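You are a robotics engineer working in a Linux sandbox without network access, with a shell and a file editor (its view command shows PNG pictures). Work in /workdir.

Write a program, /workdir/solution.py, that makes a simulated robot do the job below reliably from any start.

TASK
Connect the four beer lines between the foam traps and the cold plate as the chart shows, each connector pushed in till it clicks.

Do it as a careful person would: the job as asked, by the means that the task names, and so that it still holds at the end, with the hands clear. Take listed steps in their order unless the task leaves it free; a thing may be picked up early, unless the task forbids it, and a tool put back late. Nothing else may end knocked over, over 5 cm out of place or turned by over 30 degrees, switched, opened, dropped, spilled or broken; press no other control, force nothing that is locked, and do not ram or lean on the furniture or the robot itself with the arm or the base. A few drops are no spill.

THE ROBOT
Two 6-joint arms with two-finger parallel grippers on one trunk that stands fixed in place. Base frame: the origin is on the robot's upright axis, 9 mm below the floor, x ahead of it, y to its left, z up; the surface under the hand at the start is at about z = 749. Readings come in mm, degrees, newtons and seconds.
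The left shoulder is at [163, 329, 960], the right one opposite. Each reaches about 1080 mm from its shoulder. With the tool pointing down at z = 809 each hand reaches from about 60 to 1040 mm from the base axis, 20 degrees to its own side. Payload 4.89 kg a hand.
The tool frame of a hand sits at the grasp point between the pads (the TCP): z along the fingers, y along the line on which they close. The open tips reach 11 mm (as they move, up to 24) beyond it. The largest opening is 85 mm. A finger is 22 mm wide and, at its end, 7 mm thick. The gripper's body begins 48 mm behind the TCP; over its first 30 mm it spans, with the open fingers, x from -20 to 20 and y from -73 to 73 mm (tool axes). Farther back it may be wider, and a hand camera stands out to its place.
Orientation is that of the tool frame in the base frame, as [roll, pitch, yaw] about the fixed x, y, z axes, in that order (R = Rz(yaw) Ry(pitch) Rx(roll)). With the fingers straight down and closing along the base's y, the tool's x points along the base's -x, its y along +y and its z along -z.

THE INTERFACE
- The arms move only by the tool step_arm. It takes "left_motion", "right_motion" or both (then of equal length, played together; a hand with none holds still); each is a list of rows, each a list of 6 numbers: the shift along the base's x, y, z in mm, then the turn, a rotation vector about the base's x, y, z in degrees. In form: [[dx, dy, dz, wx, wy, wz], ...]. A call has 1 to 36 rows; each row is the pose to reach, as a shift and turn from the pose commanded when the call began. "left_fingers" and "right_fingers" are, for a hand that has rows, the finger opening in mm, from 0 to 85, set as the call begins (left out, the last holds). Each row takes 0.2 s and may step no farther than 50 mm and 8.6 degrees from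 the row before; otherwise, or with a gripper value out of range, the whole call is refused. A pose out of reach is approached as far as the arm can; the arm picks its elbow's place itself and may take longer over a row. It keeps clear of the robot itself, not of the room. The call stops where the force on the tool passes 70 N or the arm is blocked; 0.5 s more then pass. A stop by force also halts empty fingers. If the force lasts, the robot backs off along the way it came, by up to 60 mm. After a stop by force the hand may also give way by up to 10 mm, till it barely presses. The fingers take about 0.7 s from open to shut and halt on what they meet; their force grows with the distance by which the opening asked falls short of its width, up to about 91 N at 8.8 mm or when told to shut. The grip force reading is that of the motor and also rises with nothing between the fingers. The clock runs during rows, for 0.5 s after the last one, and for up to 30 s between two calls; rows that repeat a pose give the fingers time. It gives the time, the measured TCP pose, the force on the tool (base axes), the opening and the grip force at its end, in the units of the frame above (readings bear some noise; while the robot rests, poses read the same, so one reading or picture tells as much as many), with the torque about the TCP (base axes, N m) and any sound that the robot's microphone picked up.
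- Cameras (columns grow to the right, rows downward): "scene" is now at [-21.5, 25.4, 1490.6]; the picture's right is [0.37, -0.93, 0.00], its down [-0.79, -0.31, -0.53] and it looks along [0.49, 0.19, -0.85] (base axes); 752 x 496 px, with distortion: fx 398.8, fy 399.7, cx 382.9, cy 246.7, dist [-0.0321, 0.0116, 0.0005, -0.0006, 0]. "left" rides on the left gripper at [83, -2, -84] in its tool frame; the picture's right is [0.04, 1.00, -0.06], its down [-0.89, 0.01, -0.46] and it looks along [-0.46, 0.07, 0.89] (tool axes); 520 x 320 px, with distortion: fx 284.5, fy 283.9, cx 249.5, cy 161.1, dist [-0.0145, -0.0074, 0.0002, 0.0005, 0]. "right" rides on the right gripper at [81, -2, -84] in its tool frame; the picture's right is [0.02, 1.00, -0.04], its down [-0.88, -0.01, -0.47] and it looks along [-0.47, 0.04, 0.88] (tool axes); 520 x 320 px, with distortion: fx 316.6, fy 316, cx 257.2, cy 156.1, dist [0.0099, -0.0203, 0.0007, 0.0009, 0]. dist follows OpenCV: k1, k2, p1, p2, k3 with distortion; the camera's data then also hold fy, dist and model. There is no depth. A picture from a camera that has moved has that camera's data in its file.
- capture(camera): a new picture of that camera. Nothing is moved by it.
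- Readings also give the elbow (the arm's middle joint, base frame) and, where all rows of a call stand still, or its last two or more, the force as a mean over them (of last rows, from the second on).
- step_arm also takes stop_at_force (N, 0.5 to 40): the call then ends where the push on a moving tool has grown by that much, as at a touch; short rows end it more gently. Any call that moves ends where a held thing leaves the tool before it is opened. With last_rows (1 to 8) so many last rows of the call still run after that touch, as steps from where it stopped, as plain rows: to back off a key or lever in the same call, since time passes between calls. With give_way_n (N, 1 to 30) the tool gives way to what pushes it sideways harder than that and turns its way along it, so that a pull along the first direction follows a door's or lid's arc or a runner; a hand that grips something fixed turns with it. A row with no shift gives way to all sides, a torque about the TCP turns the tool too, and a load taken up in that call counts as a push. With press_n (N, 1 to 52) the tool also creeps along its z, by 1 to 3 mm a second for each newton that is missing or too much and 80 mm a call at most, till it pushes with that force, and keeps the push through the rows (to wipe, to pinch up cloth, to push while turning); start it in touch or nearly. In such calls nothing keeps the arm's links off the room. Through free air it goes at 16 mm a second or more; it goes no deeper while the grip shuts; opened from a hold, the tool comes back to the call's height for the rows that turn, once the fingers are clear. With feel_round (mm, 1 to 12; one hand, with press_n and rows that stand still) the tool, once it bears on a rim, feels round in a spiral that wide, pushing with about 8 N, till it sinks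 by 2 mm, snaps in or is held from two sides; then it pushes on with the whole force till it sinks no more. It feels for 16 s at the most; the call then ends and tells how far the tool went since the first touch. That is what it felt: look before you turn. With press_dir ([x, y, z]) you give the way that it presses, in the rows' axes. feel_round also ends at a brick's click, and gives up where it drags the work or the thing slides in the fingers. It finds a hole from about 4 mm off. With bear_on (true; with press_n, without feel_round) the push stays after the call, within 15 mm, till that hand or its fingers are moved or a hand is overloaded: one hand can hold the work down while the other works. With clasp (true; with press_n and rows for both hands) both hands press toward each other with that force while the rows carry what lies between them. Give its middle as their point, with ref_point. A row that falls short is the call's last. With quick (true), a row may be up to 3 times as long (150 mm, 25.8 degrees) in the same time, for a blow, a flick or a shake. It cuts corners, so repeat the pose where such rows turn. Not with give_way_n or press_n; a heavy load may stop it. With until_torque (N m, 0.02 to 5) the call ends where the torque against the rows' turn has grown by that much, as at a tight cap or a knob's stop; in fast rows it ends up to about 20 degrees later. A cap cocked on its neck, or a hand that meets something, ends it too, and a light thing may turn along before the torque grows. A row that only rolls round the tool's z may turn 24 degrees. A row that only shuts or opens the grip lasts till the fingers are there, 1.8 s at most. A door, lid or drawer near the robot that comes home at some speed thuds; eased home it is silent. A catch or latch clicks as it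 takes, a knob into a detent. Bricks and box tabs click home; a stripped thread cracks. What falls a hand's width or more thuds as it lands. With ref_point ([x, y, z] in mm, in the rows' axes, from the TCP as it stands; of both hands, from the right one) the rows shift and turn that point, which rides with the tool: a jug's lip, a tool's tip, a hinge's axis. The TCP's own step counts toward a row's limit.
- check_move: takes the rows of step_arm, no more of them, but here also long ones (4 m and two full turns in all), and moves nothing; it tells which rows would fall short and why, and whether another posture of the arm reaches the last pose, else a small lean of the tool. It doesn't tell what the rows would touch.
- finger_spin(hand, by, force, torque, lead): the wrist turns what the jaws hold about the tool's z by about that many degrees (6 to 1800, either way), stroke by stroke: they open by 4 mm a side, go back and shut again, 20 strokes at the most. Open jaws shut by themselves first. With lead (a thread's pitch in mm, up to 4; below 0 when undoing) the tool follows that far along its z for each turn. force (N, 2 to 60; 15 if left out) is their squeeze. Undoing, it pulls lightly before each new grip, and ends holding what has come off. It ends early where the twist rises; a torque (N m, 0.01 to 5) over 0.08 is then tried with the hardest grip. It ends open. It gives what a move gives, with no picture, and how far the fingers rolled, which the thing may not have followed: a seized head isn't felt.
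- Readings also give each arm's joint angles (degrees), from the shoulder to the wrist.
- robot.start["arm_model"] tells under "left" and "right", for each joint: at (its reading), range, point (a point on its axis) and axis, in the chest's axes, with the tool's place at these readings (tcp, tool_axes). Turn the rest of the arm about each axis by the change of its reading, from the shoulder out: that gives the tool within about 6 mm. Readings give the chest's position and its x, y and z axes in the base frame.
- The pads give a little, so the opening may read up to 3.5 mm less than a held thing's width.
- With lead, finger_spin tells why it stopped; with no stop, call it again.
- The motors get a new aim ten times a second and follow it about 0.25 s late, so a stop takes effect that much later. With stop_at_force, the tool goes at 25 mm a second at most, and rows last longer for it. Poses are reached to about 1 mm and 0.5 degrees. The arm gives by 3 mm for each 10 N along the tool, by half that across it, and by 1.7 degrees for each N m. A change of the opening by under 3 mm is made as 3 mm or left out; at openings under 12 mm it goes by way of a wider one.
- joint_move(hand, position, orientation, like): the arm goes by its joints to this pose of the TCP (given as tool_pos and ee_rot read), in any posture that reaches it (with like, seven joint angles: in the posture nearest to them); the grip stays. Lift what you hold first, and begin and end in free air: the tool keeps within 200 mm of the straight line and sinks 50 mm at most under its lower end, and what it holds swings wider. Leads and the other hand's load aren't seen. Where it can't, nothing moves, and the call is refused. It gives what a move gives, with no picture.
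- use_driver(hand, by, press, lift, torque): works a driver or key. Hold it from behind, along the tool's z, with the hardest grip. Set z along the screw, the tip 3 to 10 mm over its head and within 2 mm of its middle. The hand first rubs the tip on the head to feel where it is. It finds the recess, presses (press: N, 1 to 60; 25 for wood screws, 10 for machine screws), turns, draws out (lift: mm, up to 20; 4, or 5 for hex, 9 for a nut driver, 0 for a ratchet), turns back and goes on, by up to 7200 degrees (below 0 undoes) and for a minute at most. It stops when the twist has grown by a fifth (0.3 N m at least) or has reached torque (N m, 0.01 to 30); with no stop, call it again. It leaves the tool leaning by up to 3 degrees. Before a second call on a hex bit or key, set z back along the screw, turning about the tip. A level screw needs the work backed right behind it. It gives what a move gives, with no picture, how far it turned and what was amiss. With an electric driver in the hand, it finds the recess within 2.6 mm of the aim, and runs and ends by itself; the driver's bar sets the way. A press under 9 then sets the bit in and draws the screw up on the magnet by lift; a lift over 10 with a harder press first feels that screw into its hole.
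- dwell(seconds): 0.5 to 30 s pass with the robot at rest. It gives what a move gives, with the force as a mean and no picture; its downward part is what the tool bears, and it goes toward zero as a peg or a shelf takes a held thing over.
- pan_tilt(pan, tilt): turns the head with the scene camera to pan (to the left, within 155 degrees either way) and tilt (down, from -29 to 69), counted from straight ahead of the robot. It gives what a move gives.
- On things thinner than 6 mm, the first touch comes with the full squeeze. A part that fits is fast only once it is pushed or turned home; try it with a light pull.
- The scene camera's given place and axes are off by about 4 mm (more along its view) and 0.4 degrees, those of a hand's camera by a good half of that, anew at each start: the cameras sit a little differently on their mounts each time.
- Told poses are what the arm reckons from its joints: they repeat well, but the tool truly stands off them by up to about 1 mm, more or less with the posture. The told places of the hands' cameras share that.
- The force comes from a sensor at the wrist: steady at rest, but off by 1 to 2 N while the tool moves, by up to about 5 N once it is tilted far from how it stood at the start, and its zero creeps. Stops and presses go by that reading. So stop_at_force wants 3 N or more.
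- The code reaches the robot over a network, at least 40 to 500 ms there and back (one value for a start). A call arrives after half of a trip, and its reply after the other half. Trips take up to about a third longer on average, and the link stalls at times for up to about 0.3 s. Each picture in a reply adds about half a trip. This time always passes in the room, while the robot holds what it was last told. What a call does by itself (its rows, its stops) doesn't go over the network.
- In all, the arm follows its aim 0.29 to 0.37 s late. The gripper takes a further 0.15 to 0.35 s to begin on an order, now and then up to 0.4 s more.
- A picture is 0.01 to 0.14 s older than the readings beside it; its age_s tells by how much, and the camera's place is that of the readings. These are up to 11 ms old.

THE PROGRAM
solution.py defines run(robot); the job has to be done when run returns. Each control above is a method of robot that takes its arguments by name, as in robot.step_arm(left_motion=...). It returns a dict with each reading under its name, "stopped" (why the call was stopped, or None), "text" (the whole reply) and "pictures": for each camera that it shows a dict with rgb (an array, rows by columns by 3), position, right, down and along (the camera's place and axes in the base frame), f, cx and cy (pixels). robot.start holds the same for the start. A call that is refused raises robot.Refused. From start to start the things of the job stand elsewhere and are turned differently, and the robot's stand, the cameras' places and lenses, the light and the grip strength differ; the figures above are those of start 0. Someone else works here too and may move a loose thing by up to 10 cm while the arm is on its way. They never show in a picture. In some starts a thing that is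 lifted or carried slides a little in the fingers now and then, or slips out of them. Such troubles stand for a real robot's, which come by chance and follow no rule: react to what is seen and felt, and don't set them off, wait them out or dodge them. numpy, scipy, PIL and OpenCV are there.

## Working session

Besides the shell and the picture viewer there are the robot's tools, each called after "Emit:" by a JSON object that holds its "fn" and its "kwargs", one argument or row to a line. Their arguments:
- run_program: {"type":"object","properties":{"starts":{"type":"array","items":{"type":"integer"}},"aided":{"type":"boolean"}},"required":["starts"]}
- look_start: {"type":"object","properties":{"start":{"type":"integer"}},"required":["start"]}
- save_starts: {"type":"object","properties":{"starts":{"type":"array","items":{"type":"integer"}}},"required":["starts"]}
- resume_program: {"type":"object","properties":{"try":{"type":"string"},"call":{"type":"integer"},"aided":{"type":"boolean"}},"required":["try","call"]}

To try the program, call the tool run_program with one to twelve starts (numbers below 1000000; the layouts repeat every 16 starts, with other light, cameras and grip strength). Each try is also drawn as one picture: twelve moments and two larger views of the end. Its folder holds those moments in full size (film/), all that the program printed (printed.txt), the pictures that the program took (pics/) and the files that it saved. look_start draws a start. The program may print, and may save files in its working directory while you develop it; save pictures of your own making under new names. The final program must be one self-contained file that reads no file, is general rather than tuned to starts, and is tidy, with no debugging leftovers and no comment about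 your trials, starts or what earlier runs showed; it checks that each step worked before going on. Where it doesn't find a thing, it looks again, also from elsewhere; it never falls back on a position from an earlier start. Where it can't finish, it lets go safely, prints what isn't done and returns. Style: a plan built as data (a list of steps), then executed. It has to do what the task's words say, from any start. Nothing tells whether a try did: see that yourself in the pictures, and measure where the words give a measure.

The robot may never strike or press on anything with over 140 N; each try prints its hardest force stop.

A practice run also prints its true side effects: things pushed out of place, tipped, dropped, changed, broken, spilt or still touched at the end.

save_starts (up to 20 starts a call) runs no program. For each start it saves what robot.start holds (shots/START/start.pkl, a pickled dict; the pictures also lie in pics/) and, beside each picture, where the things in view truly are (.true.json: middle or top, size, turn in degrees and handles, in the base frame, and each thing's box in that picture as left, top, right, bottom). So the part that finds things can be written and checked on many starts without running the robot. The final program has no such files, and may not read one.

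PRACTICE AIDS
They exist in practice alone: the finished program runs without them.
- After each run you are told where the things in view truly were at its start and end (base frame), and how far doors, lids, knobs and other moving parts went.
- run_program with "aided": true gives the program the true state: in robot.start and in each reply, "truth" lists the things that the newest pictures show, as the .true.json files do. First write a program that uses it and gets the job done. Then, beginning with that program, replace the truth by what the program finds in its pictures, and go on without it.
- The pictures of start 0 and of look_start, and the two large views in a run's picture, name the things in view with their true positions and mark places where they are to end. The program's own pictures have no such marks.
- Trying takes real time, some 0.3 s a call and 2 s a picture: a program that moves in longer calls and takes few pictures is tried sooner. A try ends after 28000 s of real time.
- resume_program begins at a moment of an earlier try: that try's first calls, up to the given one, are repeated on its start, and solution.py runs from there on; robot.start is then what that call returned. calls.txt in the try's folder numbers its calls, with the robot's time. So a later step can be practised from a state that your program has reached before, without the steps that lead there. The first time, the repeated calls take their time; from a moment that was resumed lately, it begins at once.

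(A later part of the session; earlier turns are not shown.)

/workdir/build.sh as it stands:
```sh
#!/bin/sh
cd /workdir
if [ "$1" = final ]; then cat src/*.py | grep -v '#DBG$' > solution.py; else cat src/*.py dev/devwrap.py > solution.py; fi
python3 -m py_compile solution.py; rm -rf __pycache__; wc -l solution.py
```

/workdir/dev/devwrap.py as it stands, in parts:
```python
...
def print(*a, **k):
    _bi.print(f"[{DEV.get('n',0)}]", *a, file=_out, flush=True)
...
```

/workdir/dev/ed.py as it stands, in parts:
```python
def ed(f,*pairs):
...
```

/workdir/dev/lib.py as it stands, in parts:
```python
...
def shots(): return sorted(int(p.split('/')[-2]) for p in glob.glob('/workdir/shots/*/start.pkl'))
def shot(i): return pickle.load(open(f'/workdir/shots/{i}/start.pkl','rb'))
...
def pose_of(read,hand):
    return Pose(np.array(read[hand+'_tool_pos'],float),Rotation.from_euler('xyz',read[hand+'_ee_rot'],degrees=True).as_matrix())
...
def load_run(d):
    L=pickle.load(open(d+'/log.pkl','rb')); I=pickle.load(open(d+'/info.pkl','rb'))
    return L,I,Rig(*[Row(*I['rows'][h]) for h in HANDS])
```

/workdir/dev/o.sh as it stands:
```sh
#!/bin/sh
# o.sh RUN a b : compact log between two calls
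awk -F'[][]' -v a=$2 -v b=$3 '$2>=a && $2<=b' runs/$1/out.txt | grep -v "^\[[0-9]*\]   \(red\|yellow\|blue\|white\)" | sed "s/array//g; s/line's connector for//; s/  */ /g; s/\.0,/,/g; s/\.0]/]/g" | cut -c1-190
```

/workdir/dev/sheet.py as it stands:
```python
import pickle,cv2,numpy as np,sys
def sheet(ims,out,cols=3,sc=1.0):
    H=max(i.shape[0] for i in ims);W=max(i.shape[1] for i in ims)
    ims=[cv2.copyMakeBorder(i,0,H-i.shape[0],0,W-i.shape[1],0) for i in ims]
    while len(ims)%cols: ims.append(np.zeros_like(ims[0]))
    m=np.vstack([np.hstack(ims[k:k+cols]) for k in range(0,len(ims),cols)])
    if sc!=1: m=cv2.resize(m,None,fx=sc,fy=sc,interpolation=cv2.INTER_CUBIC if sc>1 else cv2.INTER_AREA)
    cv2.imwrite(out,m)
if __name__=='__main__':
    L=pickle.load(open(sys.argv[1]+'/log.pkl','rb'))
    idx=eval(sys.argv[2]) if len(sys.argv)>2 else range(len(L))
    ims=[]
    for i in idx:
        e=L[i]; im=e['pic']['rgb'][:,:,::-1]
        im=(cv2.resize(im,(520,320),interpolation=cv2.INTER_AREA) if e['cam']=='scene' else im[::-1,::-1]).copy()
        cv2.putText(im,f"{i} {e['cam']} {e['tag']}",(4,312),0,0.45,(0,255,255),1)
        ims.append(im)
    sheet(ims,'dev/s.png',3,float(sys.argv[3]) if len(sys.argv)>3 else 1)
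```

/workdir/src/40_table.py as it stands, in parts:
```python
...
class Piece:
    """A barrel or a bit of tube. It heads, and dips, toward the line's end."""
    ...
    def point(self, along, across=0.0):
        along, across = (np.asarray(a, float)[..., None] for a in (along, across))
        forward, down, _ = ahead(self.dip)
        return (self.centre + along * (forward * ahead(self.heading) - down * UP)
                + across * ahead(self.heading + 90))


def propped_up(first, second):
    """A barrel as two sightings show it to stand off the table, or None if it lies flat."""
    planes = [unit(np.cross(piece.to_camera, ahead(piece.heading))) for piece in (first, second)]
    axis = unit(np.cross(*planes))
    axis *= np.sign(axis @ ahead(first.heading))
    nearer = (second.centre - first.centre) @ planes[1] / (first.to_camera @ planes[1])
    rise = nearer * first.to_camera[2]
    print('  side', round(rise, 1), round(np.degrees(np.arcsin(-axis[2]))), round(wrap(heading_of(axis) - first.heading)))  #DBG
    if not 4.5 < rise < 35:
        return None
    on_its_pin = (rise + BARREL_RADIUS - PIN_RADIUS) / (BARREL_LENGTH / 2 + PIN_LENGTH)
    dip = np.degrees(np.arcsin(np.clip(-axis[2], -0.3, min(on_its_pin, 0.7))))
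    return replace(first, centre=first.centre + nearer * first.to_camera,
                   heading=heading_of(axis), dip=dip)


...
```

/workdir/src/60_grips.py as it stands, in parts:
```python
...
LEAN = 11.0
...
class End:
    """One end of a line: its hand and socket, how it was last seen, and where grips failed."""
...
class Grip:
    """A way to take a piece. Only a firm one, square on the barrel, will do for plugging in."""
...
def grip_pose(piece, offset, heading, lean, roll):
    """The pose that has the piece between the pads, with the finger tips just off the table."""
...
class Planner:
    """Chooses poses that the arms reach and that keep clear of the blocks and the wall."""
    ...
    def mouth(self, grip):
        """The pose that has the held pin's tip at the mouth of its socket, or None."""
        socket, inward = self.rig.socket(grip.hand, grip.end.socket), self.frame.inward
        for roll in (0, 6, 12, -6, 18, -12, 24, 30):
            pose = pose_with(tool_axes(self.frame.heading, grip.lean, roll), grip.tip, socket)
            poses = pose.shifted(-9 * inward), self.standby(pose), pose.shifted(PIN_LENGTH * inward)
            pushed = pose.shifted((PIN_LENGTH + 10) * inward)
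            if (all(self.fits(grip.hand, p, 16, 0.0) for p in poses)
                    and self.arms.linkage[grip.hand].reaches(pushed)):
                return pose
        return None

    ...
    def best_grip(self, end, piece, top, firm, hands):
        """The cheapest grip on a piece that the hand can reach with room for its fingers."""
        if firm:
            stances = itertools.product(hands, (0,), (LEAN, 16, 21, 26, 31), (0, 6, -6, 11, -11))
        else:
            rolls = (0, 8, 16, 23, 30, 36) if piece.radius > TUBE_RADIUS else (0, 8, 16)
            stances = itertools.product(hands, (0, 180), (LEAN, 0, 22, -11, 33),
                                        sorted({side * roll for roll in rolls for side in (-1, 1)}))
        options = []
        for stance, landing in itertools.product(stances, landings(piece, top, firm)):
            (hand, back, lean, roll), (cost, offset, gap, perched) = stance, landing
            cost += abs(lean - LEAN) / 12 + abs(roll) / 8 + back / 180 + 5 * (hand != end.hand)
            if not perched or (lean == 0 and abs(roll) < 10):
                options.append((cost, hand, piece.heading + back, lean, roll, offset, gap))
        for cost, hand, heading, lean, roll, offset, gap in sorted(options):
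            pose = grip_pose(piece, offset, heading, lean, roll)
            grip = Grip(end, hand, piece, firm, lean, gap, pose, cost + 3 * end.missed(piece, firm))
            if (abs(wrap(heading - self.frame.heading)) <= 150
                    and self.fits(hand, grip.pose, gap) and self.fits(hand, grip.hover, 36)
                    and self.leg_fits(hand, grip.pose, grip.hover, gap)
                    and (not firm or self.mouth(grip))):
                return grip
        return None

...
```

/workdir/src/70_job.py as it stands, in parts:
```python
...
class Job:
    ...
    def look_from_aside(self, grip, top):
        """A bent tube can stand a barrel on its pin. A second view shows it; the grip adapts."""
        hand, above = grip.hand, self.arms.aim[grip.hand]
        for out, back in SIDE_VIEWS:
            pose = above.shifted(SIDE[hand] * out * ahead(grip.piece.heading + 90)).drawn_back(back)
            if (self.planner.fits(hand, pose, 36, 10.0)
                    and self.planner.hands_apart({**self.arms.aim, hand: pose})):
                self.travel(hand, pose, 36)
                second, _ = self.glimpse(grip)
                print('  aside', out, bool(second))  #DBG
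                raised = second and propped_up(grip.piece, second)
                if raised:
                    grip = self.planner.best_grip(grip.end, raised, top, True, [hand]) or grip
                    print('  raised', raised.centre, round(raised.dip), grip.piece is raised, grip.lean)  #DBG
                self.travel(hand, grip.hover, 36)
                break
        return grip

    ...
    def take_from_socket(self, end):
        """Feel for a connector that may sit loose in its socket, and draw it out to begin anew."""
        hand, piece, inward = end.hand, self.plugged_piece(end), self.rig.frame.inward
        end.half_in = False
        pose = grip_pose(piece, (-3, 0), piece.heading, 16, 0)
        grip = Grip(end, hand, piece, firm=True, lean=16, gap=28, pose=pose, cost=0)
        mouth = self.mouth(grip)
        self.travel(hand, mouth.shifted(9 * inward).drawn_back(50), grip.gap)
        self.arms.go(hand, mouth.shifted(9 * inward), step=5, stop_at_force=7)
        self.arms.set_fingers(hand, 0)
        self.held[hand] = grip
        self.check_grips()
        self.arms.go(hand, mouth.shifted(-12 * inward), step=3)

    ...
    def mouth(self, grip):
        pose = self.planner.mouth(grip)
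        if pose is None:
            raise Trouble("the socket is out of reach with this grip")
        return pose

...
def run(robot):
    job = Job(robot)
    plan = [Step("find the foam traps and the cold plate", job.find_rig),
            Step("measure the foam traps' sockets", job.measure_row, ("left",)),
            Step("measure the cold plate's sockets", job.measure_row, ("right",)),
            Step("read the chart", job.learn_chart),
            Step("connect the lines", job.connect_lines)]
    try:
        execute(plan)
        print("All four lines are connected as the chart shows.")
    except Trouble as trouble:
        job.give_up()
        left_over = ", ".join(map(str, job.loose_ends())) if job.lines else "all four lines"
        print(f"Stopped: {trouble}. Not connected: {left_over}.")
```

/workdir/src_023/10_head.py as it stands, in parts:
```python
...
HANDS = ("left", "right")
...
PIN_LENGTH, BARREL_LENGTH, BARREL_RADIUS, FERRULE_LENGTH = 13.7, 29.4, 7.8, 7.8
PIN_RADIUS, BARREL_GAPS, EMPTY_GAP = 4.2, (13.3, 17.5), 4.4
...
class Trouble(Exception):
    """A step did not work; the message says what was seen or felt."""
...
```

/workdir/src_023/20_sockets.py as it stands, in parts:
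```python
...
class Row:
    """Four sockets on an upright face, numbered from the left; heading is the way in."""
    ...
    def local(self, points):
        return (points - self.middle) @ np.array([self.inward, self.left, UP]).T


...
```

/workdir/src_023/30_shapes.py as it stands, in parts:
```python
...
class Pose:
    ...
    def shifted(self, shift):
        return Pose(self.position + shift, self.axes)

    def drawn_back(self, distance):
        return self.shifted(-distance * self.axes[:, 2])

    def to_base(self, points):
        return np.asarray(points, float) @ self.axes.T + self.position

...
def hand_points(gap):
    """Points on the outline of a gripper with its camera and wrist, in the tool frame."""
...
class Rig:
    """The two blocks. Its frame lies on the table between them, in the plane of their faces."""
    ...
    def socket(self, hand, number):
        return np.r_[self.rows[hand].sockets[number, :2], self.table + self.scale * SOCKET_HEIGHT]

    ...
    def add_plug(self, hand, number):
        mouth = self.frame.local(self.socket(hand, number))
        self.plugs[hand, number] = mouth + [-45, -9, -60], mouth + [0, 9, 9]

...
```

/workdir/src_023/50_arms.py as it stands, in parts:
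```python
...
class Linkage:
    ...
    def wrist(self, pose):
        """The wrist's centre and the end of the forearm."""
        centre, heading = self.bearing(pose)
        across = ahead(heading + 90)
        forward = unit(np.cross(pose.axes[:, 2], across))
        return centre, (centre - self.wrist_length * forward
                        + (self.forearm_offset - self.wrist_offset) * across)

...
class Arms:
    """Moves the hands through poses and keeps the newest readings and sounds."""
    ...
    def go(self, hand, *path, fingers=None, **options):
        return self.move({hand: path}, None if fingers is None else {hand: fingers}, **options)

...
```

View /workdir/runs/031_start104/film.png

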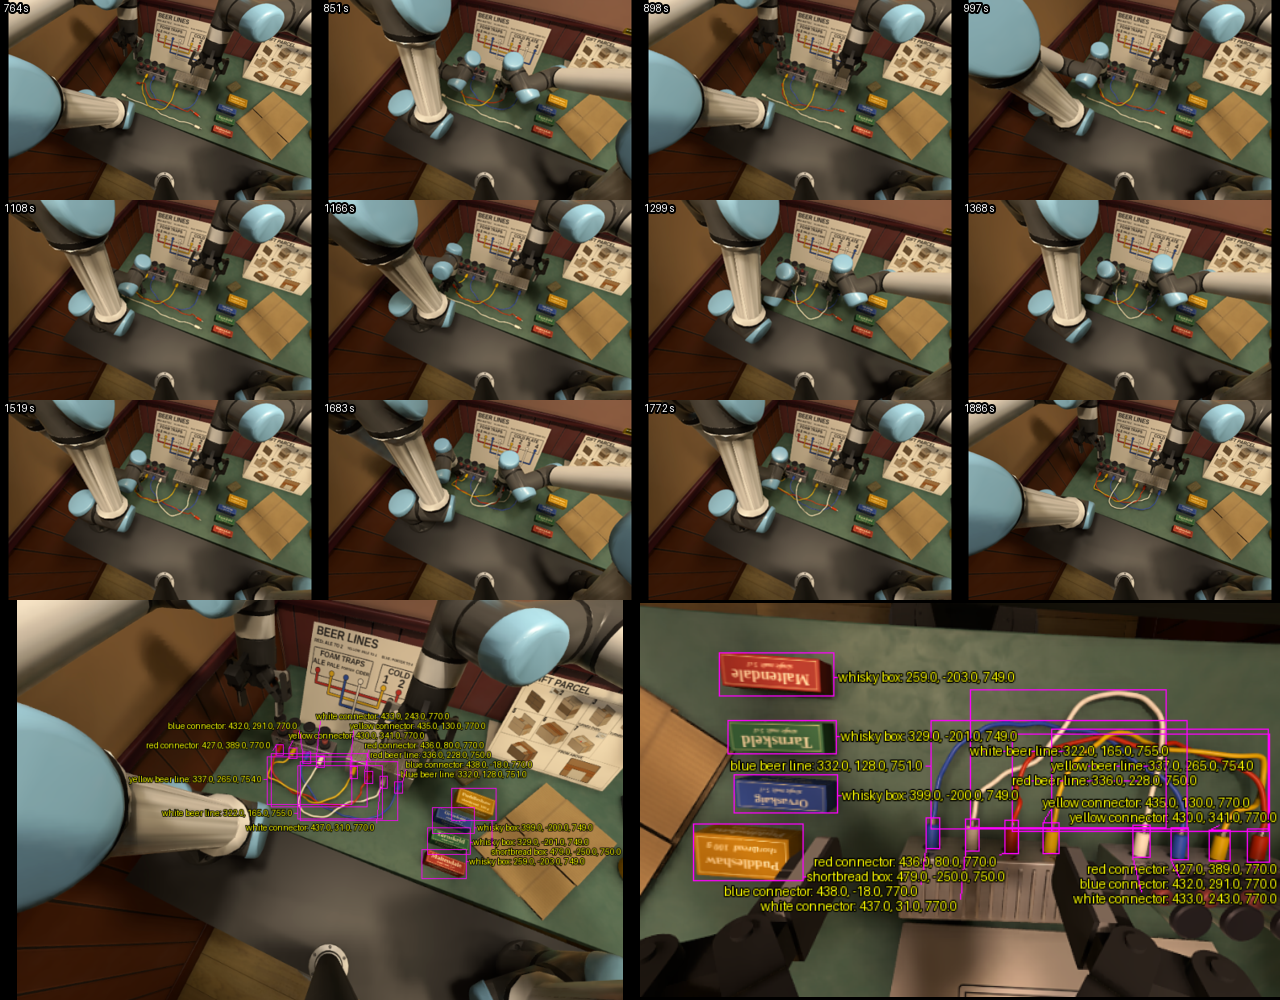

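```bash
cd /workdir && cat > dev/t_roll.py <<'E'
from lib import *
import re,collections
class R: pass
r=R(); r.start=shot(0); arms=Arms(r); C=collections.Counter()
for d in sys.argv[1:]:
    try: L,I,rig=load_run(d)
    except Exception: continue
    out=open(d+'/out.txt').read().split('\n'); calls={c['n']:c for c in I['calls']}
    for i,l in enumerate(out):
        m=re.match(r'\[(\d+)\] STEP push home the (\w+) line.*for (.*)',l)
        if not m: continue
        n=int(m[1]); h='right' if 'socket' in m[3] else 'left'
        nxt=next((x for x in out[i+1:] if 'Trying' in x or 'STEP push home' in x or 'STEP take' in x or 'All four' in x),'[9999]')
        n2=int(nxt[1:nxt.index(']')]); cs=[c for c in I['calls'] if n<c['n']<=n2 and 'plug' in c['stack'] and 'travel' not in c['stack'] and 'rise' not in c['stack']]
        if len(cs)<4: continue
        p=pose_of(cs[2]['read'],h); roll=np.degrees(np.arcsin(p.axes[2,1])); lean=np.degrees(np.arcsin(p.axes[:,2]@rig.frame.inward))
        lk=arms.linkage[h]; w=lk.wrist(p)[0]; rad=np.hypot(*(w-lk.base)[:2]); sh=np.linalg.norm(w-lk.shoulder)
        fs=sum('limit' in str(c['read'].get('stopped')) for c in cs); ok='Trying' not in nxt
        C[round(roll/6)*6,ok,fs]+=1
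        if abs(roll)>9 or rad<236: print(d[5:],n,m[3],'lean %.0f roll %.0f rad %.0f sh %.0f'%(lean,roll,rad,sh),'ok' if ok else 'FAIL',fs,len(cs))
print(sorted(C.items()))
E
PYTHONPATH=dev:$PYTHONPATH python3 dev/t_roll.py runs/018* runs/019* runs/021* runs/02[5-9]* runs/03*; dev/o.sh 031_start104 575 650 | cut -c1-120
```

```text
018_start24 379 ALE lean 16 roll 18 rad 305 sh 308 ok 0 16
019_start24 228 ALE lean 21 roll 30 rad 305 sh 306 ok 0 19
029_start104 309 ALE lean 16 roll 18 rad 295 sh 299 ok 0 28
030_start104 27 ALE lean 16 roll 18 rad 294 sh 298 FAIL 0 34
031_start104 31 ALE lean 21 roll 30 rad 297 sh 298 FAIL 1 30
031_start104 622 ALE lean 16 roll 18 rad 295 sh 299 ok 1 25
[((0, False, 0), 13), ((0, True, 0), 257), ((0, True, 1), 1), ((6, True, 0), 15), ((18, False, 0), 1), ((18, True, 0), 2), ((18, True, 1), 1), ((30, False, 1), 1), ((30, True, 0), 1)]
[580] push+ 12 -0.2 [-12.4 -0.2 1.9] []
[580] push 2 0 -0.2
[587] push+ 12 -0.0 [-10.9 -0.1 0.9] []
[587] push -4 0 -0.0
[594] push+ 12 4.4 [-7.6 -1.2 1.1] []
[594] push 4 0 4.4
[594] STEP ease the pin in
[595] push+ 16 9.5 [-0.6 1.4 4.9] []
[596] push+ 0 9.4 [0.2 1.4 0.2] []
[597] caught 0.7
[599] Trying again: could not push home the red ALE: could not ease the pin in: the barrel slides back between the pads
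[604] lay [-119. -245.7 26.8] [38.7 10.7 0. -0. 0. 7.4]
[617] STEP take the red ALE from its socket
[622] STEP push home the red ALE
[623] STEP feel for the socket
[627] push+ 12 3.8 [-9.3 -2.7 1.1] []
[627] push 0 -8 3.8
[634] push+ 12 3.6 [-1.4 0.2 -3.6] []
[634] push 0 0 3.6
[634] STEP ease the pin in
[635] push+ 16 7.2 [-5.7 -0.5 -3.4] []
[636] push+ 0 7.2 [ 1. 0.1 -2.2] []
[637] caught 7.7
[638] STEP push till it clicks
[639] push+ 24 9.4 [-16.7 -1.2 2.1] []
[640] push+ 32 12.3 [-22.2 0.6 -0.8] ['snap']
[641] push+ 0 13.0 [ -6. -11.2 13.8] ['snap']
[641] STEP try it with a light pull
[642] push+ -3 12.2 [11.7 -1.2 -3. ] ['snap']
[643] push+ -3 12.1 [10.8 -2.2 -4.7] ['snap']
[643] pull 12.1 [10.8 -2.2 -4.7] ['snap'] True
[644] push+ 15 13.9 [ 1. 19. -44.2] ['snap']
[645] push+ 25 14.8 [ 1. -2.3 0.3] ['snap']
[646] push+ 25 16.0 [-33.3 -7.2 23.1] ['snap']
[647] push+ 0 15.7 [11.5 3.1 -4.7] ['snap']
```

```bash
cd /workdir && PYTHONPATH=dev:$PYTHONPATH python3 - <<'E'
from lib import *
L,I,rig=load_run('runs/031_start104')
rig.add_plug('left',1); rig.add_plug('left',2)
for c in I['calls']:
    if 50<=c['n']<=58 or 634<=c['n']<=649:
        r=c['read']; p=pose_of(r,'left'); P=p.to_base(hand_points(16)); loc=rig.frame.local(P)
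        ds=[np.linalg.norm(loc-np.clip(loc,lo,hi),axis=1) for lo,hi in rig.blocks+list(rig.plugs.values())]
        print(c['n'],np.array(c['kw'].get('left_motion'))[:3],rig.frame.local(r['left_tool_pos']),np.array(r['left_joint angles'])[[0,1,3,4,5,6]],np.array(r['left_ft_force']),r['left_wrist_torque'],np.array([ds[k].min() for k in (0,2,3)]))
print(shot(0)['arm_model']['left']['range'])
E
```

```text
50 [ 1.8  0.3 -0.3] [-32.  194.2  55.8] [  4.6  26.6 153.9 200.9 120.1  -5.4] [-18.   -3.    2.8] [0.27, 0.28, 0.37] [13.1 21.   4.6]
51 [-2.1 -1.1  4.4] [-29.9 193.6  57.2] [  5.   21.6 150.9 186.3 120.6  -2. ] [-4.4 -0.5 -6.5] [0.13, 0.19, 0.09] [12.9 19.1  5.4]
52 [ 3.4  1.2 -1.8] [-29.8 193.5  57.2] [  5.   21.5 150.6 185.5 120.7  -1.7] [-16.9  -2.2   2. ] [0.13, 0.25, 0.18] [12.9 18.5  5.3]
53 [-0.8  0.9 -0.4] [-29.8 193.6  57.2] [  4.9  21.5 150.7 185.7 120.5  -1.9] [-11.5  -7.1   0.6] [0.15, 0.3, 0.2] [12.9 18.6  5.4]
54 [ 2.3 -0.7 -0.1] [-29.7 193.6  57.2] [  5.   21.4 150.5 185.2 120.6  -1.7] [-20.   -3.3   2. ] [0.11, 0.3, 0.21] [12.8 18.2  5.4]
55 [-2.3 -1.8  3.5] [-28.8 190.9  61.8] [  5.3  17.8 147.5 173.2 120.6   1.2] [-7.4 -6.7  4.9] [0.1, 0.17, 0.16] [13.6 10.2  9.5]
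56 [ 2.4 -0.5  0.6] [-27.4 190.7  62.3] [  5.4  17.8 147.5 173.4 120.6   1.4] [ -5.1   4.4 -13.4] [0.24, 0.62, 0.46] [12.2  9.1  9.7]
57 [ 3.2  0.8 -1.7] [-25.1 191.   61.9] [  5.1  18.4 148.  176.1 120.3   0.5] [-14.2  -8.6  12.9] [0.0, -1.31, -0.6] [9.5 8.7 9.5]
58 [-5.3  1.9 -2. ] [-30.8 192.5  59.6] [  5.1  18.5 148.6 176.3 120.5   0.5] [ 2.8 -0.9 -1.7] [0.11, 0.3, 0.29] [15.3 13.6  8.4]
634 [ 4.   0.3 -0.1] [-29.7 198.6  56.6] [ -4.9  16.7 154.3 188.3 106.1  -9. ] [-1.4  0.2 -3.6] [-0.03, 0.37, 0.16] [12.5 19.7 12.3]
635 [ 4.4  0.2 -0.2] [-26.1 198.1  56.8] [ -4.8  16.8 153.7 187.6 106.2  -8.9] [-5.7 -0.5 -3.4] [0.03, 0.33, 0.13] [ 8.9 16.  12.1]
636 [-2.4  0.1 -0.6] [-26.2 198.2  56.6] [ -4.9  17.1 154.  188.7 106.1  -9. ] [ 1.   0.1 -2.2] [-0.01, 0.22, 0.09] [ 8.9 16.7 11.9]
637 [-0.   2.4  0.8] [-26.2 198.6  56.7] [ -5.3  16.9 154.1 188.8 105.5  -9.8] [ 1.6 -7.1 -5. ] [-0.07, 0.16, -0.13] [ 8.8 16.6 12.4]
638 [ 0.  -2.4 -0.8] [-26.3 198.3  56.5] [ -4.9  17.2 154.  188.9 106.   -9.1] [ 1.7 -1.3 -2.4] [0.03, 0.2, 0.08] [ 9.  16.8 11.9]
639 [ 8.1  0.1 -0.4] [-23.8 198.1  56.7] [ -4.7  16.8 153.1 186.8 106.3  -8.7] [-16.7  -1.2   2.1] [-0.04, 0.34, 0.14] [ 6.7 13.3 12. ]
640 [ 4.6  0.4 -0.1] [-21.2 198.3  56.4] [ -4.9  17.6 153.2 188.6 106.   -9.3] [-22.2   0.6  -0.8] [-0.11, 0.18, 0.05] [ 3.8 11.6 11.9]
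641 [-7.9  1.1 -2. ] [-20.8 199.4  54.4] [ -5.6  18.6 153.9 191.4 105.1 -10.1] [ -6.  -11.2  13.8] [-0.08, -0.3, -0.22] [ 3.  10.9 10.4]
642 [-3.6 -0.8  0.5] [-21.4 199.2  54.2] [ -5.2  18.4 153.8 190.5 105.8  -9.4] [11.7 -1.2 -3. ] [0.07, 0.03, 0.0] [ 3.9 11.7 10.1]
643 [ 2.4  0.2 -0.6] [-21.5 199.2  54.2] [ -5.2  18.4 153.7 190.5 105.7  -9.6] [10.8 -2.2 -4.7] [0.13, 0.29, 0.08] [ 3.9 11.8 10.1]
644 [ 8.1 -0.3  0.1] [-20.  199.4  53.9] [ -5.7  19.  154.1 192.4 105.  -10.2] [  1.   19.  -44.2] [0.25, 1.3, 0.68] [2.1 9.9 9.8]
645 [ 8.3  2.  -2. ] [-19.2 199.7  53.4] [ -5.9  19.3 154.2 193.  104.7 -10.4] [ 1.  -2.3  0.3] [0.07, 0.21, 0.09] [1.2 9.1 9.4]
646 [ 8.2 -0.1  0.3] [-18.2 199.8  53.7] [ -6.5  19.9 154.6 195.  103.8 -11.3] [-33.3  -7.2  23.1] [0.03, -0.1, 0.24] [0.  7.7 9.8]
647 [-11.6  -1.5   1.5] [-18.4 199.3  54. ] [ -5.8  19.6 154.4 194.  104.7 -10.3] [11.5  3.1 -4.7] [0.12, 0.03, 0.12] [0.3 8.2 9.7]
648 [0. 0. 0.] [-18.4 199.3  54. ] [ -5.8  19.7 154.3 194.1 104.7 -10.3] [ 1.7  0.1 -0.8] [0.06, 0.2, 0.05] [0.3 8.1 9.7]
649 [-5.3 -5.2 16.4] [-28.4 193.   71.3] [ -4.7  13.3 154.8 187.2 105.2  -9.3] [ 2.3  0.5 -1.4] [0.02, 0.23, 0.04] [10.4 18.3 18.9]
[[-170.0, 170.0], [-95.0, 112.0], [0.0, 0.0], [2.0, 164.0], [-66.0, 273.0], [-170.0, 170.0], [-175.0, 175.0]]
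```

```bash
cd /workdir && PYTHONPATH=dev:$PYTHONPATH python3 - <<'E'
from ed import ed
ed('src/70_job.py',
('''                if raised:
                    grip = self.planner.best_grip(grip.end, raised, top, True, [hand]) or grip
                    print('  raised', raised.centre, round(raised.dip), grip.piece is raised, grip.lean)  #DBG
''','''                if raised:
                    grip = self.planner.best_grip(grip.end, raised, top, True, [hand]) or grip
                    print('  raised', raised.centre, round(raised.dip), grip.piece is raised, grip.lean)  #DBG
                    if raised.dip - grip.piece.dip > 18:
                        raise Trouble("it stands on its pin, and no grip fits it so")
'''),
('''mouth.shifted(9 * inward).drawn_back(50)''','''mouth.shifted(7 * inward).drawn_back(50)'''),
('''self.arms.go(hand, mouth.shifted(9 * inward), step=5''','''self.arms.go(hand, mouth.shifted(7 * inward), step=5'''))
ed('src/60_grips.py',("(0, 6, 12, -6, 18, -12, 24, 30)","(0, 6, 12, -6, 18, -12)"))
ed('src/40_table.py',
('''    on_its_pin = (rise + BARREL_RADIUS - PIN_RADIUS) / (BARREL_LENGTH / 2 + PIN_LENGTH)
    dip = np.degrees(np.arcsin(np.clip(-axis[2], -0.3, min(on_its_pin, 0.7))))
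''','''    pin_on_table = (rise + BARREL_RADIUS - PIN_RADIUS / 2) / (BARREL_LENGTH / 2 + PIN_LENGTH)
    dip = np.degrees(np.arcsin(np.clip(-axis[2], -0.3, min(pin_on_table, 0.7))))
'''))
E
cat > dev/t_mouth.py <<'E'
from lib import *
class R: pass
for i in shots():
    if i%16 not in (8,13) or i not in _rows_keys: continue
E
PYTHONPATH=dev:$PYTHONPATH python3 - <<'E'
from lib import *
class R: pass
for d in ['runs/018_start24','runs/021_start72','runs/031_start104','runs/014_start8']:
    try: L,I,rig=load_run(d)
    except Exception as e: print(d,e); continue
    r=R(); r.start=shot(0); P=Planner(Arms(r),rig)
    for dz in (0,8):
      rg=Rig(*[Row(I['rows'][h][0]+[0,0,dz],*I['rows'][h][1:]) for h in HANDS]); rg.add_plug('left',1); P=Planner(Arms(r),rg)
      o=[]
      for lean in (6,11,16,21):
        p=Piece('red',rg.frame.point(-100,200,7.8),rg.frame.heading,1.)
        g=Grip(End('red','left',0),'left',p,True,lean,28,grip_pose(p,(-3,0),p.heading,lean,0),0); m=P.mouth(g)
        o.append(m and round(np.degrees(np.arcsin(m.axes[2,1]))))
      print(d,dz,rg.socket('left',0),o)
E
```

```text
runs/018_start24 0 [441.2 388.8 770.3] [None, 0, 18, None]
runs/018_start24 8 [441.2 388.8 778.3] [None, 0, 12, None]
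runs/021_start72 0 [440.9 389.1 770.2] [None, 0, 18, None]
runs/021_start72 8 [440.9 389.1 778.2] [None, 0, 18, None]
runs/031_start104 0 [441.9 389.1 770.3] [None, 0, 18, None]
runs/031_start104 8 [441.9 389.1 778.3] [None, 0, 12, None]
runs/014_start8 0 [441.7 389.1 770.3] [None, 0, 18, None]
runs/014_start8 8 [441.7 389.1 778.3] [None, 0, 12, None]
```

```bash
cd /workdir && rm dev/t_mouth.py && PYTHONPATH=dev:$PYTHONPATH python3 - <<'E'
from ed import ed
ed('src/60_grips.py',("""            stances = itertools.product(hands, (0,), (LEAN, 16, 21, 26, 31), (0, 6, -6, 11, -11))
""","""            stances = itertools.product(hands, (0,), (LEAN, 13, 16, 21, 26, 31),
                                        (0, 6, -6, 11, -11))
"""))
E
./build.sh
```

```text
1985 solution.py
```

Emit:
{"fn": "run_program", "kwargs": {
  "starts": [104,88,40,56,45,93,47,34],
  "aided": true
}}

```text
start 104: the program ran to its end; ended at 920 s after 611 calls; force stops 1, the hardest at 91 N; side effects: none; picture: runs/032_start104/film.png
truly, at the start (base frame, mm): red beer line middle [424.0, 174.0, 736.0]; red connector middle [413.0, 419.0, 739.0], turned 0.0 degrees; red connector middle [422.0, -51.0, 742.0], turned 9.0 degrees; yellow beer line middle [321.0, 258.0, 735.0]; yellow connector middle [317.0, 499.0, 739.0], turned 166.0 degrees; yellow connector middle [395.0, 28.0, 739.0], turned 17.0 degrees; blue beer line middle [368.0, 180.0, 737.0]; blue connector middle [345.0, 416.0, 739.0], turned 18.0 degrees; blue connector middle [303.0, -53.0, 739.0], turned 150.0 degrees; white beer line middle [249.0, 174.0, 735.0]; white connector middle [255.0, 419.0, 739.0], turned -178.0 degrees; white connector middle [236.0, -71.0, 739.0], turned -7.0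 degrees; line chart middle [686.0, 169.0, 873.0], turned -90.0 degrees; tweed purse middle [588.0, -217.0, 743.0]; whisky box middle [399.0, -200.0, 749.0], turned -90.0 degrees; shortbread box middle [479.0, -250.0, 750.0], turned -91.0 degrees
truly, at the end (base frame, mm): red beer line middle [338.0, 221.0, 753.0]; red connector middle [430.0, 389.0, 770.0], turned -89.0 degrees; red connector middle [436.0, 81.0, 770.0], turned 89.0 degrees; yellow beer line middle [313.0, 218.0, 750.0]; yellow connector middle [430.0, 340.0, 770.0], turned 97.0 degrees; yellow connector middle [435.0, 129.0, 770.0], turned -82.0 degrees; blue beer line middle [331.0, 129.0, 755.0]; blue connector middle [432.0, 291.0, 770.0], turned -96.0 degrees; blue connector middle [438.0, -18.0, 770.0], turned -85.0 degrees; white beer line middle [313.0, 125.0, 758.0]; white connector middle [433.0, 242.0, 770.0], turned 92.0 degrees; white connector middle [437.0, 31.0, 770.0], turned 90.0 degrees; whisky box middle [329.0, -201.0, 749.0], turned -87.0 degrees; whisky box middle [399.0, -200.0, 749.0], turned -90.0 degrees; whisky box middle [259.0, -203.0, 749.0], turned -89.0 degrees; shortbread box middle [479.0, -250.0, 750.0], turned -91.0 degrees

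start 88: the program ran to its end; ended at 899 s after 603 calls; force stops 0; side effects: none; picture: runs/032_start88/film.png
truly, at the start (base frame, mm): red beer line middle [424.0, 174.0, 736.0]; red connector middle [412.0, 418.0, 739.0], turned -178.0 degrees; red connector middle [427.0, -53.0, 742.0], turned 8.0 degrees; yellow beer line middle [322.0, 258.0, 735.0]; yellow connector middle [318.0, 499.0, 739.0], turned 165.0 degrees; yellow connector middle [393.0, 28.0, 739.0], turned 14.0 degrees; blue beer line middle [369.0, 180.0, 737.0]; blue connector middle [344.0, 416.0, 739.0], turned 19.0 degrees; blue connector middle [303.0, -52.0, 739.0], turned 150.0 degrees; white beer line middle [250.0, 175.0, 735.0]; white connector middle [255.0, 419.0, 739.0], turned -176.0 degrees; white connector middle [236.0, -69.0, 739.0], turned -5.0 degrees; line chart middle [686.0, 169.0, 873.0], turned -90.0 degrees; tweed purse middle [588.0, -217.0, 743.0]; shortbread box middle [479.0, -250.0, 750.0], turned -91.0 degrees; whisky box middle [399.0, -200.0, 749.0], turned -90.0 degrees
truly, at the end (base frame, mm): red beer line middle [341.0, 223.0, 751.0]; red connector middle [430.0, 389.0, 770.0], turned 92.0 degrees; red connector middle [436.0, 80.0, 771.0], turned 91.0 degrees; yellow beer line middle [325.0, 208.0, 757.0]; yellow connector middle [431.0, 340.0, 770.0], turned -143.0 degrees; yellow connector middle [435.0, 129.0, 770.0], turned -87.0 degrees; blue beer line middle [335.0, 146.0, 751.0]; blue connector middle [431.0, 291.0, 770.0], turned -90.0 degrees; blue connector middle [438.0, -17.0, 770.0], turned -87.0 degrees; white beer line middle [313.0, 129.0, 756.0]; white connector middle [433.0, 242.0, 770.0], turned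 91.0 degrees; white connector middle [437.0, 31.0, 771.0], turned 91.0 degrees; whisky box middle [329.0, -201.0, 749.0], turned -87.0 degrees; whisky box middle [399.0, -200.0, 749.0], turned -90.0 degrees; whisky box middle [259.0, -203.0, 749.0], turned -89.0 degrees; shortbread box middle [479.0, -250.0, 750.0], turned -91.0 degrees
truly, parts that move: brown carton left top flap turns from 90 (shut) to 0 (open) degrees: 0 at the start, 0 to 0 on the way, 0 at the end

start 40: the program ran to its end; ended at 1996 s after 1099 calls; force stops 3, the hardest at 90 N; side effects: white line a on the floor; white line b on the floor; picture: runs/032_start40/film.png
truly, at the start (base frame, mm): red beer line middle [424.0, 174.0, 736.0]; red connector middle [413.0, 418.0, 739.0], turned 1.0 degrees; red connector middle [424.0, -52.0, 742.0], turned 9.0 degrees; yellow beer line middle [323.0, 260.0, 735.0]; yellow connector middle [291.0, 502.0, 739.0], turned -179.0 degrees; yellow connector middle [400.0, 30.0, 739.0], turned 20.0 degrees; blue beer line middle [369.0, 178.0, 737.0]; blue connector middle [345.0, 415.0, 739.0], turned 18.0 degrees; blue connector middle [318.0, -60.0, 739.0], turned 157.0 degrees; white beer line middle [249.0, 175.0, 735.0]; white connector middle [257.0, 420.0, 739.0], turned 179.0 degrees; white connector middle [235.0, -71.0, 739.0], turned -17.0 degrees; line chart middle [686.0, 168.0, 873.0], turned -90.0 degrees; whisky box middle [399.0, -200.0, 749.0], turned -90.0 degrees; shortbread box middle [479.0, -250.0, 750.0], turned -91.0 degrees; whisky box middle [329.0, -201.0, 749.0], turned -87.0 degrees
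truly, at the end (base frame, mm): red beer line middle [348.0, 249.0, 757.0]; red connector middle [430.0, 389.0, 770.0], turned -87.0 degrees; red connector middle [436.0, 80.0, 770.0], turned 94.0 degrees; yellow beer line middle [328.0, 198.0, 760.0]; yellow connector middle [431.0, 340.0, 770.0], turned -94.0 degrees; yellow connector middle [435.0, 129.0, 771.0], turned -93.0 degrees; blue beer line middle [330.0, 134.0, 749.0]; blue connector middle [432.0, 291.0, 770.0], turned -103.0 degrees; blue connector middle [438.0, -17.0, 770.0], turned -86.0 degrees; whisky box middle [329.0, -201.0, 749.0], turned -87.0 degrees; whisky box middle [399.0, -200.0, 749.0], turned -90.0 degrees; whisky box middle [259.0, -203.0, 749.0], turned -89.0 degrees; shortbread box middle [479.0, -250.0, 750.0], turned -91.0 degrees; line chart middle [686.0, 168.0, 873.0], turned -90.0 degrees; tweed purse middle [588.0, -217.0, 743.0]

start 56: the program ran to its end; ended at 795 s after 573 calls; force stops 0; side effects: none; picture: runs/032_start56/film.png
truly, at the start (base frame, mm): red beer line middle [424.0, 174.0, 736.0]; red connector middle [413.0, 418.0, 739.0], turned 1.0 degrees; red connector middle [424.0, -53.0, 742.0], turned 9.0 degrees; yellow beer line middle [323.0, 260.0, 735.0]; yellow connector middle [309.0, 502.0, 739.0], turned 172.0 degrees; yellow connector middle [396.0, 29.0, 739.0], turned 18.0 degrees; blue beer line middle [368.0, 179.0, 737.0]; blue connector middle [345.0, 415.0, 739.0], turned 18.0 degrees; blue connector middle [308.0, -56.0, 739.0], turned 153.0 degrees; white beer line middle [249.0, 174.0, 735.0]; white connector middle [256.0, 419.0, 739.0], turned -180.0 degrees; white connector middle [235.0, -71.0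, 739.0], turned -10.0 degrees; line chart middle [686.0, 168.0, 873.0], turned -90.0 degrees; whisky box middle [399.0, -200.0, 749.0], turned -90.0 degrees; whisky box middle [329.0, -201.0, 749.0], turned -87.0 degrees; tweed purse middle [588.0, -217.0, 743.0]
truly, at the end (base frame, mm): red beer line middle [341.0, 219.0, 750.0]; red connector middle [430.0, 389.0, 770.0], turned -88.0 degrees; red connector middle [436.0, 81.0, 770.0], turned 90.0 degrees; yellow beer line middle [313.0, 220.0, 750.0]; yellow connector middle [431.0, 340.0, 770.0], turned 94.0 degrees; yellow connector middle [435.0, 129.0, 770.0], turned -84.0 degrees; blue beer line middle [332.0, 128.0, 749.0]; blue connector middle [432.0, 291.0, 770.0], turned -94.0 degrees; blue connector middle [438.0, -18.0, 771.0], turned -93.0 degrees; white beer line middle [314.0, 125.0, 753.0]; white connector middle [433.0, 242.0, 770.0], turned 102.0 degrees; white connector middle [437.0, 31.0, 770.0], turned 66.0 degrees; whisky box middle [329.0, -201.0, 749.0], turned -87.0 degrees; whisky box middle [399.0, -200.0, 749.0], turned -90.0 degrees; whisky box middle [259.0, -203.0, 749.0], turned -89.0 degrees; shortbread box middle [479.0, -250.0, 750.0], turned -91.0 degrees

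start 45: the program ran to its end; ended at 823 s after 567 calls; force stops 0; side effects: none; picture: runs/032_start45/film.png
truly, at the start (base frame, mm): red beer line middle [772.0, 124.0, 740.0]; red connector middle [864.0, 351.0, 739.0], turned 138.0 degrees; red connector middle [685.0, -105.0, 739.0], turned 148.0 degrees; yellow beer line middle [660.0, 103.0, 735.0]; yellow connector middle [745.0, 331.0, 739.0], turned 162.0 degrees; yellow connector middle [551.0, -117.0, 739.0], turned -31.0 degrees; blue beer line middle [790.0, 44.0, 735.0]; blue connector middle [915.0, 249.0, 739.0], turned 159.0 degrees; blue connector middle [638.0, -147.0, 739.0], turned -38.0 degrees; white beer line middle [721.0, 33.0, 737.0]; white connector middle [848.0, 243.0, 739.0], turned 140.0 degrees; white connector middle [602.0, -184.0, 739.0], turned -28.0 degrees; whisky box middle [537.0, -259.0, 749.0], turned -119.0 degrees; whisky box middle [597.0, -295.0, 749.0], turned -122.0 degrees; whisky box middle [477.0, -223.0, 749.0], turned -121.0 degrees; shortbread box middle [665.0, -336.0, 748.0], turned -119.0 degrees
truly, at the end (base frame, mm): red beer line middle [762.0, 102.0, 753.0]; red connector middle [936.0, 189.0, 771.0], turned 68.0 degrees; red connector middle [777.0, -76.0, 770.0], turned -117.0 degrees; yellow beer line middle [748.0, 80.0, 754.0]; yellow connector middle [911.0, 146.0, 770.0], turned 146.0 degrees; yellow connector middle [802.0, -34.0, 771.0], turned -97.0 degrees; blue beer line middle [717.0, 23.0, 748.0]; blue connector middle [885.0, 103.0, 771.0], turned -119.0 degrees; blue connector middle [725.0, -162.0, 770.0], turned -115.0 degrees; white beer line middle [726.0, 54.0, 757.0]; white connector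 middle [859.0, 61.0, 771.0], turned 56.0 degrees; white connector middle [751.0, -119.0, 770.0], turned 63.0 degrees; whisky box middle [537.0, -259.0, 749.0], turned -119.0 degrees; whisky box middle [597.0, -295.0, 749.0], turned -122.0 degrees; whisky box middle [477.0, -223.0, 749.0], turned -121.0 degrees; shortbread box middle [665.0, -336.0, 748.0], turned -119.0 degrees

start 93: the program ran to its end; ended at 1246 s after 701 calls; force stops 0; side effects: none; picture: runs/032_start93/film.png
truly, at the start (base frame, mm): red beer line middle [772.0, 125.0, 740.0]; red connector middle [865.0, 351.0, 739.0], turned 134.0 degrees; red connector middle [685.0, -104.0, 739.0], turned 148.0 degrees; yellow beer line middle [659.0, 103.0, 735.0]; yellow connector middle [745.0, 331.0, 739.0], turned 161.0 degrees; yellow connector middle [552.0, -118.0, 739.0], turned -31.0 degrees; blue beer line middle [790.0, 46.0, 735.0]; blue connector middle [918.0, 249.0, 739.0], turned 157.0 degrees; blue connector middle [640.0, -147.0, 739.0], turned -35.0 degrees; white beer line middle [721.0, 33.0, 736.0]; white connector middle [849.0, 243.0, 739.0], turned 140.0 degrees; white connector middle [604.0, -184.0, 739.0], turned -28.0 degrees; whisky box middle [537.0, -259.0, 749.0], turned -119.0 degrees; whisky box middle [597.0, -295.0, 749.0], turned -122.0 degrees; whisky box middle [477.0, -223.0, 749.0], turned -121.0 degrees; shortbread box middle [665.0, -336.0, 748.0], turned -119.0 degrees
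truly, at the end (base frame, mm): red beer line middle [763.0, 93.0, 752.0]; red connector middle [936.0, 189.0, 770.0], turned 62.0 degrees; red connector middle [777.0, -76.0, 771.0], turned 57.0 degrees; yellow beer line middle [746.0, 87.0, 756.0]; yellow connector middle [911.0, 146.0, 771.0], turned 127.0 degrees; yellow connector middle [802.0, -33.0, 771.0], turned -74.0 degrees; blue beer line middle [720.0, 28.0, 751.0]; blue connector middle [885.0, 103.0, 771.0], turned -117.0 degrees; blue connector middle [725.0, -162.0, 771.0], turned -121.0 degrees; white beer line middle [721.0, 49.0, 756.0]; white connector middle [859.0, 61.0, 771.0], turned 57.0 degrees; white connector middle [751.0, -119.0, 771.0], turned 60.0 degrees; whisky box middle [537.0, -259.0, 749.0], turned -119.0 degrees; whisky box middle [597.0, -295.0, 749.0], turned -122.0 degrees; whisky box middle [477.0, -223.0, 749.0], turned -121.0 degrees; shortbread box middle [665.0, -336.0, 748.0], turned -119.0 degrees

start 47: the program ran to its end; ended at 700 s after 470 calls; force stops 0; side effects: none; picture: runs/032_start47/film.png
truly, at the start (base frame, mm): red beer line middle [362.0, 207.0, 745.0]; red connector middle [430.0, 443.0, 749.0], turned 157.0 degrees; red connector middle [332.0, -35.0, 749.0], turned -180.0 degrees; yellow beer line middle [318.0, 225.0, 745.0]; yellow connector middle [323.0, 470.0, 749.0], turned -151.0 degrees; yellow connector middle [317.0, -19.0, 749.0], turned -4.0 degrees; blue beer line middle [487.0, 176.0, 747.0]; blue connector middle [490.0, 420.0, 749.0], turned 0.0 degrees; blue connector middle [493.0, -68.0, 749.0], turned -177.0 degrees; white beer line middle [466.0, 282.0, 750.0]; white connector middle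 [443.0, 527.0, 749.0], turned 6.0 degrees; white connector middle [501.0, 38.0, 749.0], turned -172.0 degrees; tweed purse middle [668.0, -141.0, 753.0]; line chart middle [782.0, 172.0, 868.0], turned -73.0 degrees; shortbread box middle [563.0, -200.0, 758.0], turned -88.0 degrees; whisky box middle [495.0, -221.0, 758.0], turned -87.0 degrees
truly, at the end (base frame, mm): red beer line middle [422.0, 228.0, 764.0]; red connector middle [525.0, 386.0, 779.0], turned -90.0 degrees; red connector middle [527.0, 79.0, 779.0], turned -90.0 degrees; yellow beer line middle [405.0, 223.0, 762.0]; yellow connector middle [525.0, 339.0, 778.0], turned 102.0 degrees; yellow connector middle [527.0, 126.0, 779.0], turned -71.0 degrees; blue beer line middle [424.0, 130.0, 760.0]; blue connector middle [525.0, 291.0, 779.0], turned -91.0 degrees; blue connector middle [528.0, -16.0, 779.0], turned -88.0 degrees; white beer line middle [406.0, 136.0, 766.0]; white connector middle [525.0, 244.0, 779.0], turned -90.0 degrees; white connector middle [527.0, 32.0, 779.0], turned -90.0 degrees; whisky box middle [357.0, -174.0, 758.0], turned -93.0 degrees; whisky box middle [418.0, -213.0, 758.0], turned -90.0 degrees; whisky box middle [495.0, -221.0, 758.0], turned -87.0 degrees; shortbread box middle [563.0, -200.0, 758.0], turned -88.0 degrees

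start 34: the program ran to its end; ended at 789 s after 460 calls; force stops 0; side effects: none; picture: runs/032_start34/film.png
truly, at the start (base frame, mm): red beer line middle [771.0, 137.0, 744.0]; red connector middle [884.0, 354.0, 745.0], turned 149.0 degrees; red connector middle [646.0, -74.0, 745.0], turned -32.0 degrees; yellow beer line middle [630.0, 120.0, 741.0]; yellow connector middle [675.0, 359.0, 745.0], turned 163.0 degrees; yellow connector middle [568.0, -117.0, 745.0], turned -21.0 degrees; blue beer line middle [760.0, 127.0, 743.0]; blue connector middle [823.0, 364.0, 744.0], turned -8.0 degrees; blue connector middle [696.0, -109.0, 744.0], turned 166.0 degrees; white beer line middle [666.0, 29.0, 741.0]; white connector middle [758.0, 256.0, 745.0], turned 150.0 degrees; white connector middle [613.0, -208.0, 745.0], turned -17.0 degrees; whisky box middle [544.0, -293.0, 755.0], turned -105.0 degrees; whisky box middle [612.0, -296.0, 755.0], turned -102.0 degrees; whisky box middle [680.0, -312.0, 755.0], turned -105.0 degrees; shortbread box middle [750.0, -358.0, 756.0], turned -105.0 degrees
truly, at the end (base frame, mm): red beer line middle [720.0, 110.0, 760.0]; red connector middle [857.0, 249.0, 775.0], turned 80.0 degrees; red connector middle [787.0, -51.0, 776.0], turned 77.0 degrees; yellow beer line middle [702.0, 113.0, 765.0]; yellow connector middle [846.0, 202.0, 775.0], turned 93.0 degrees; yellow connector middle [798.0, -4.0, 775.0], turned -70.0 degrees; blue beer line middle [699.0, 23.0, 754.0]; blue connector middle [835.0, 155.0, 775.0], turned -108.0 degrees; blue connector middle [765.0, -145.0, 775.0], turned -100.0 degrees; white beer line middle [696.0, 58.0, 761.0]; white connector middle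 [824.0, 109.0, 775.0], turned 133.0 degrees; white connector middle [776.0, -98.0, 775.0], turned -87.0 degrees; whisky box middle [612.0, -296.0, 755.0], turned -102.0 degrees; whisky box middle [680.0, -312.0, 755.0], turned -105.0 degrees; whisky box middle [544.0, -293.0, 755.0], turned -105.0 degrees; shortbread box middle [750.0, -358.0, 756.0], turned -105.0 degrees
```

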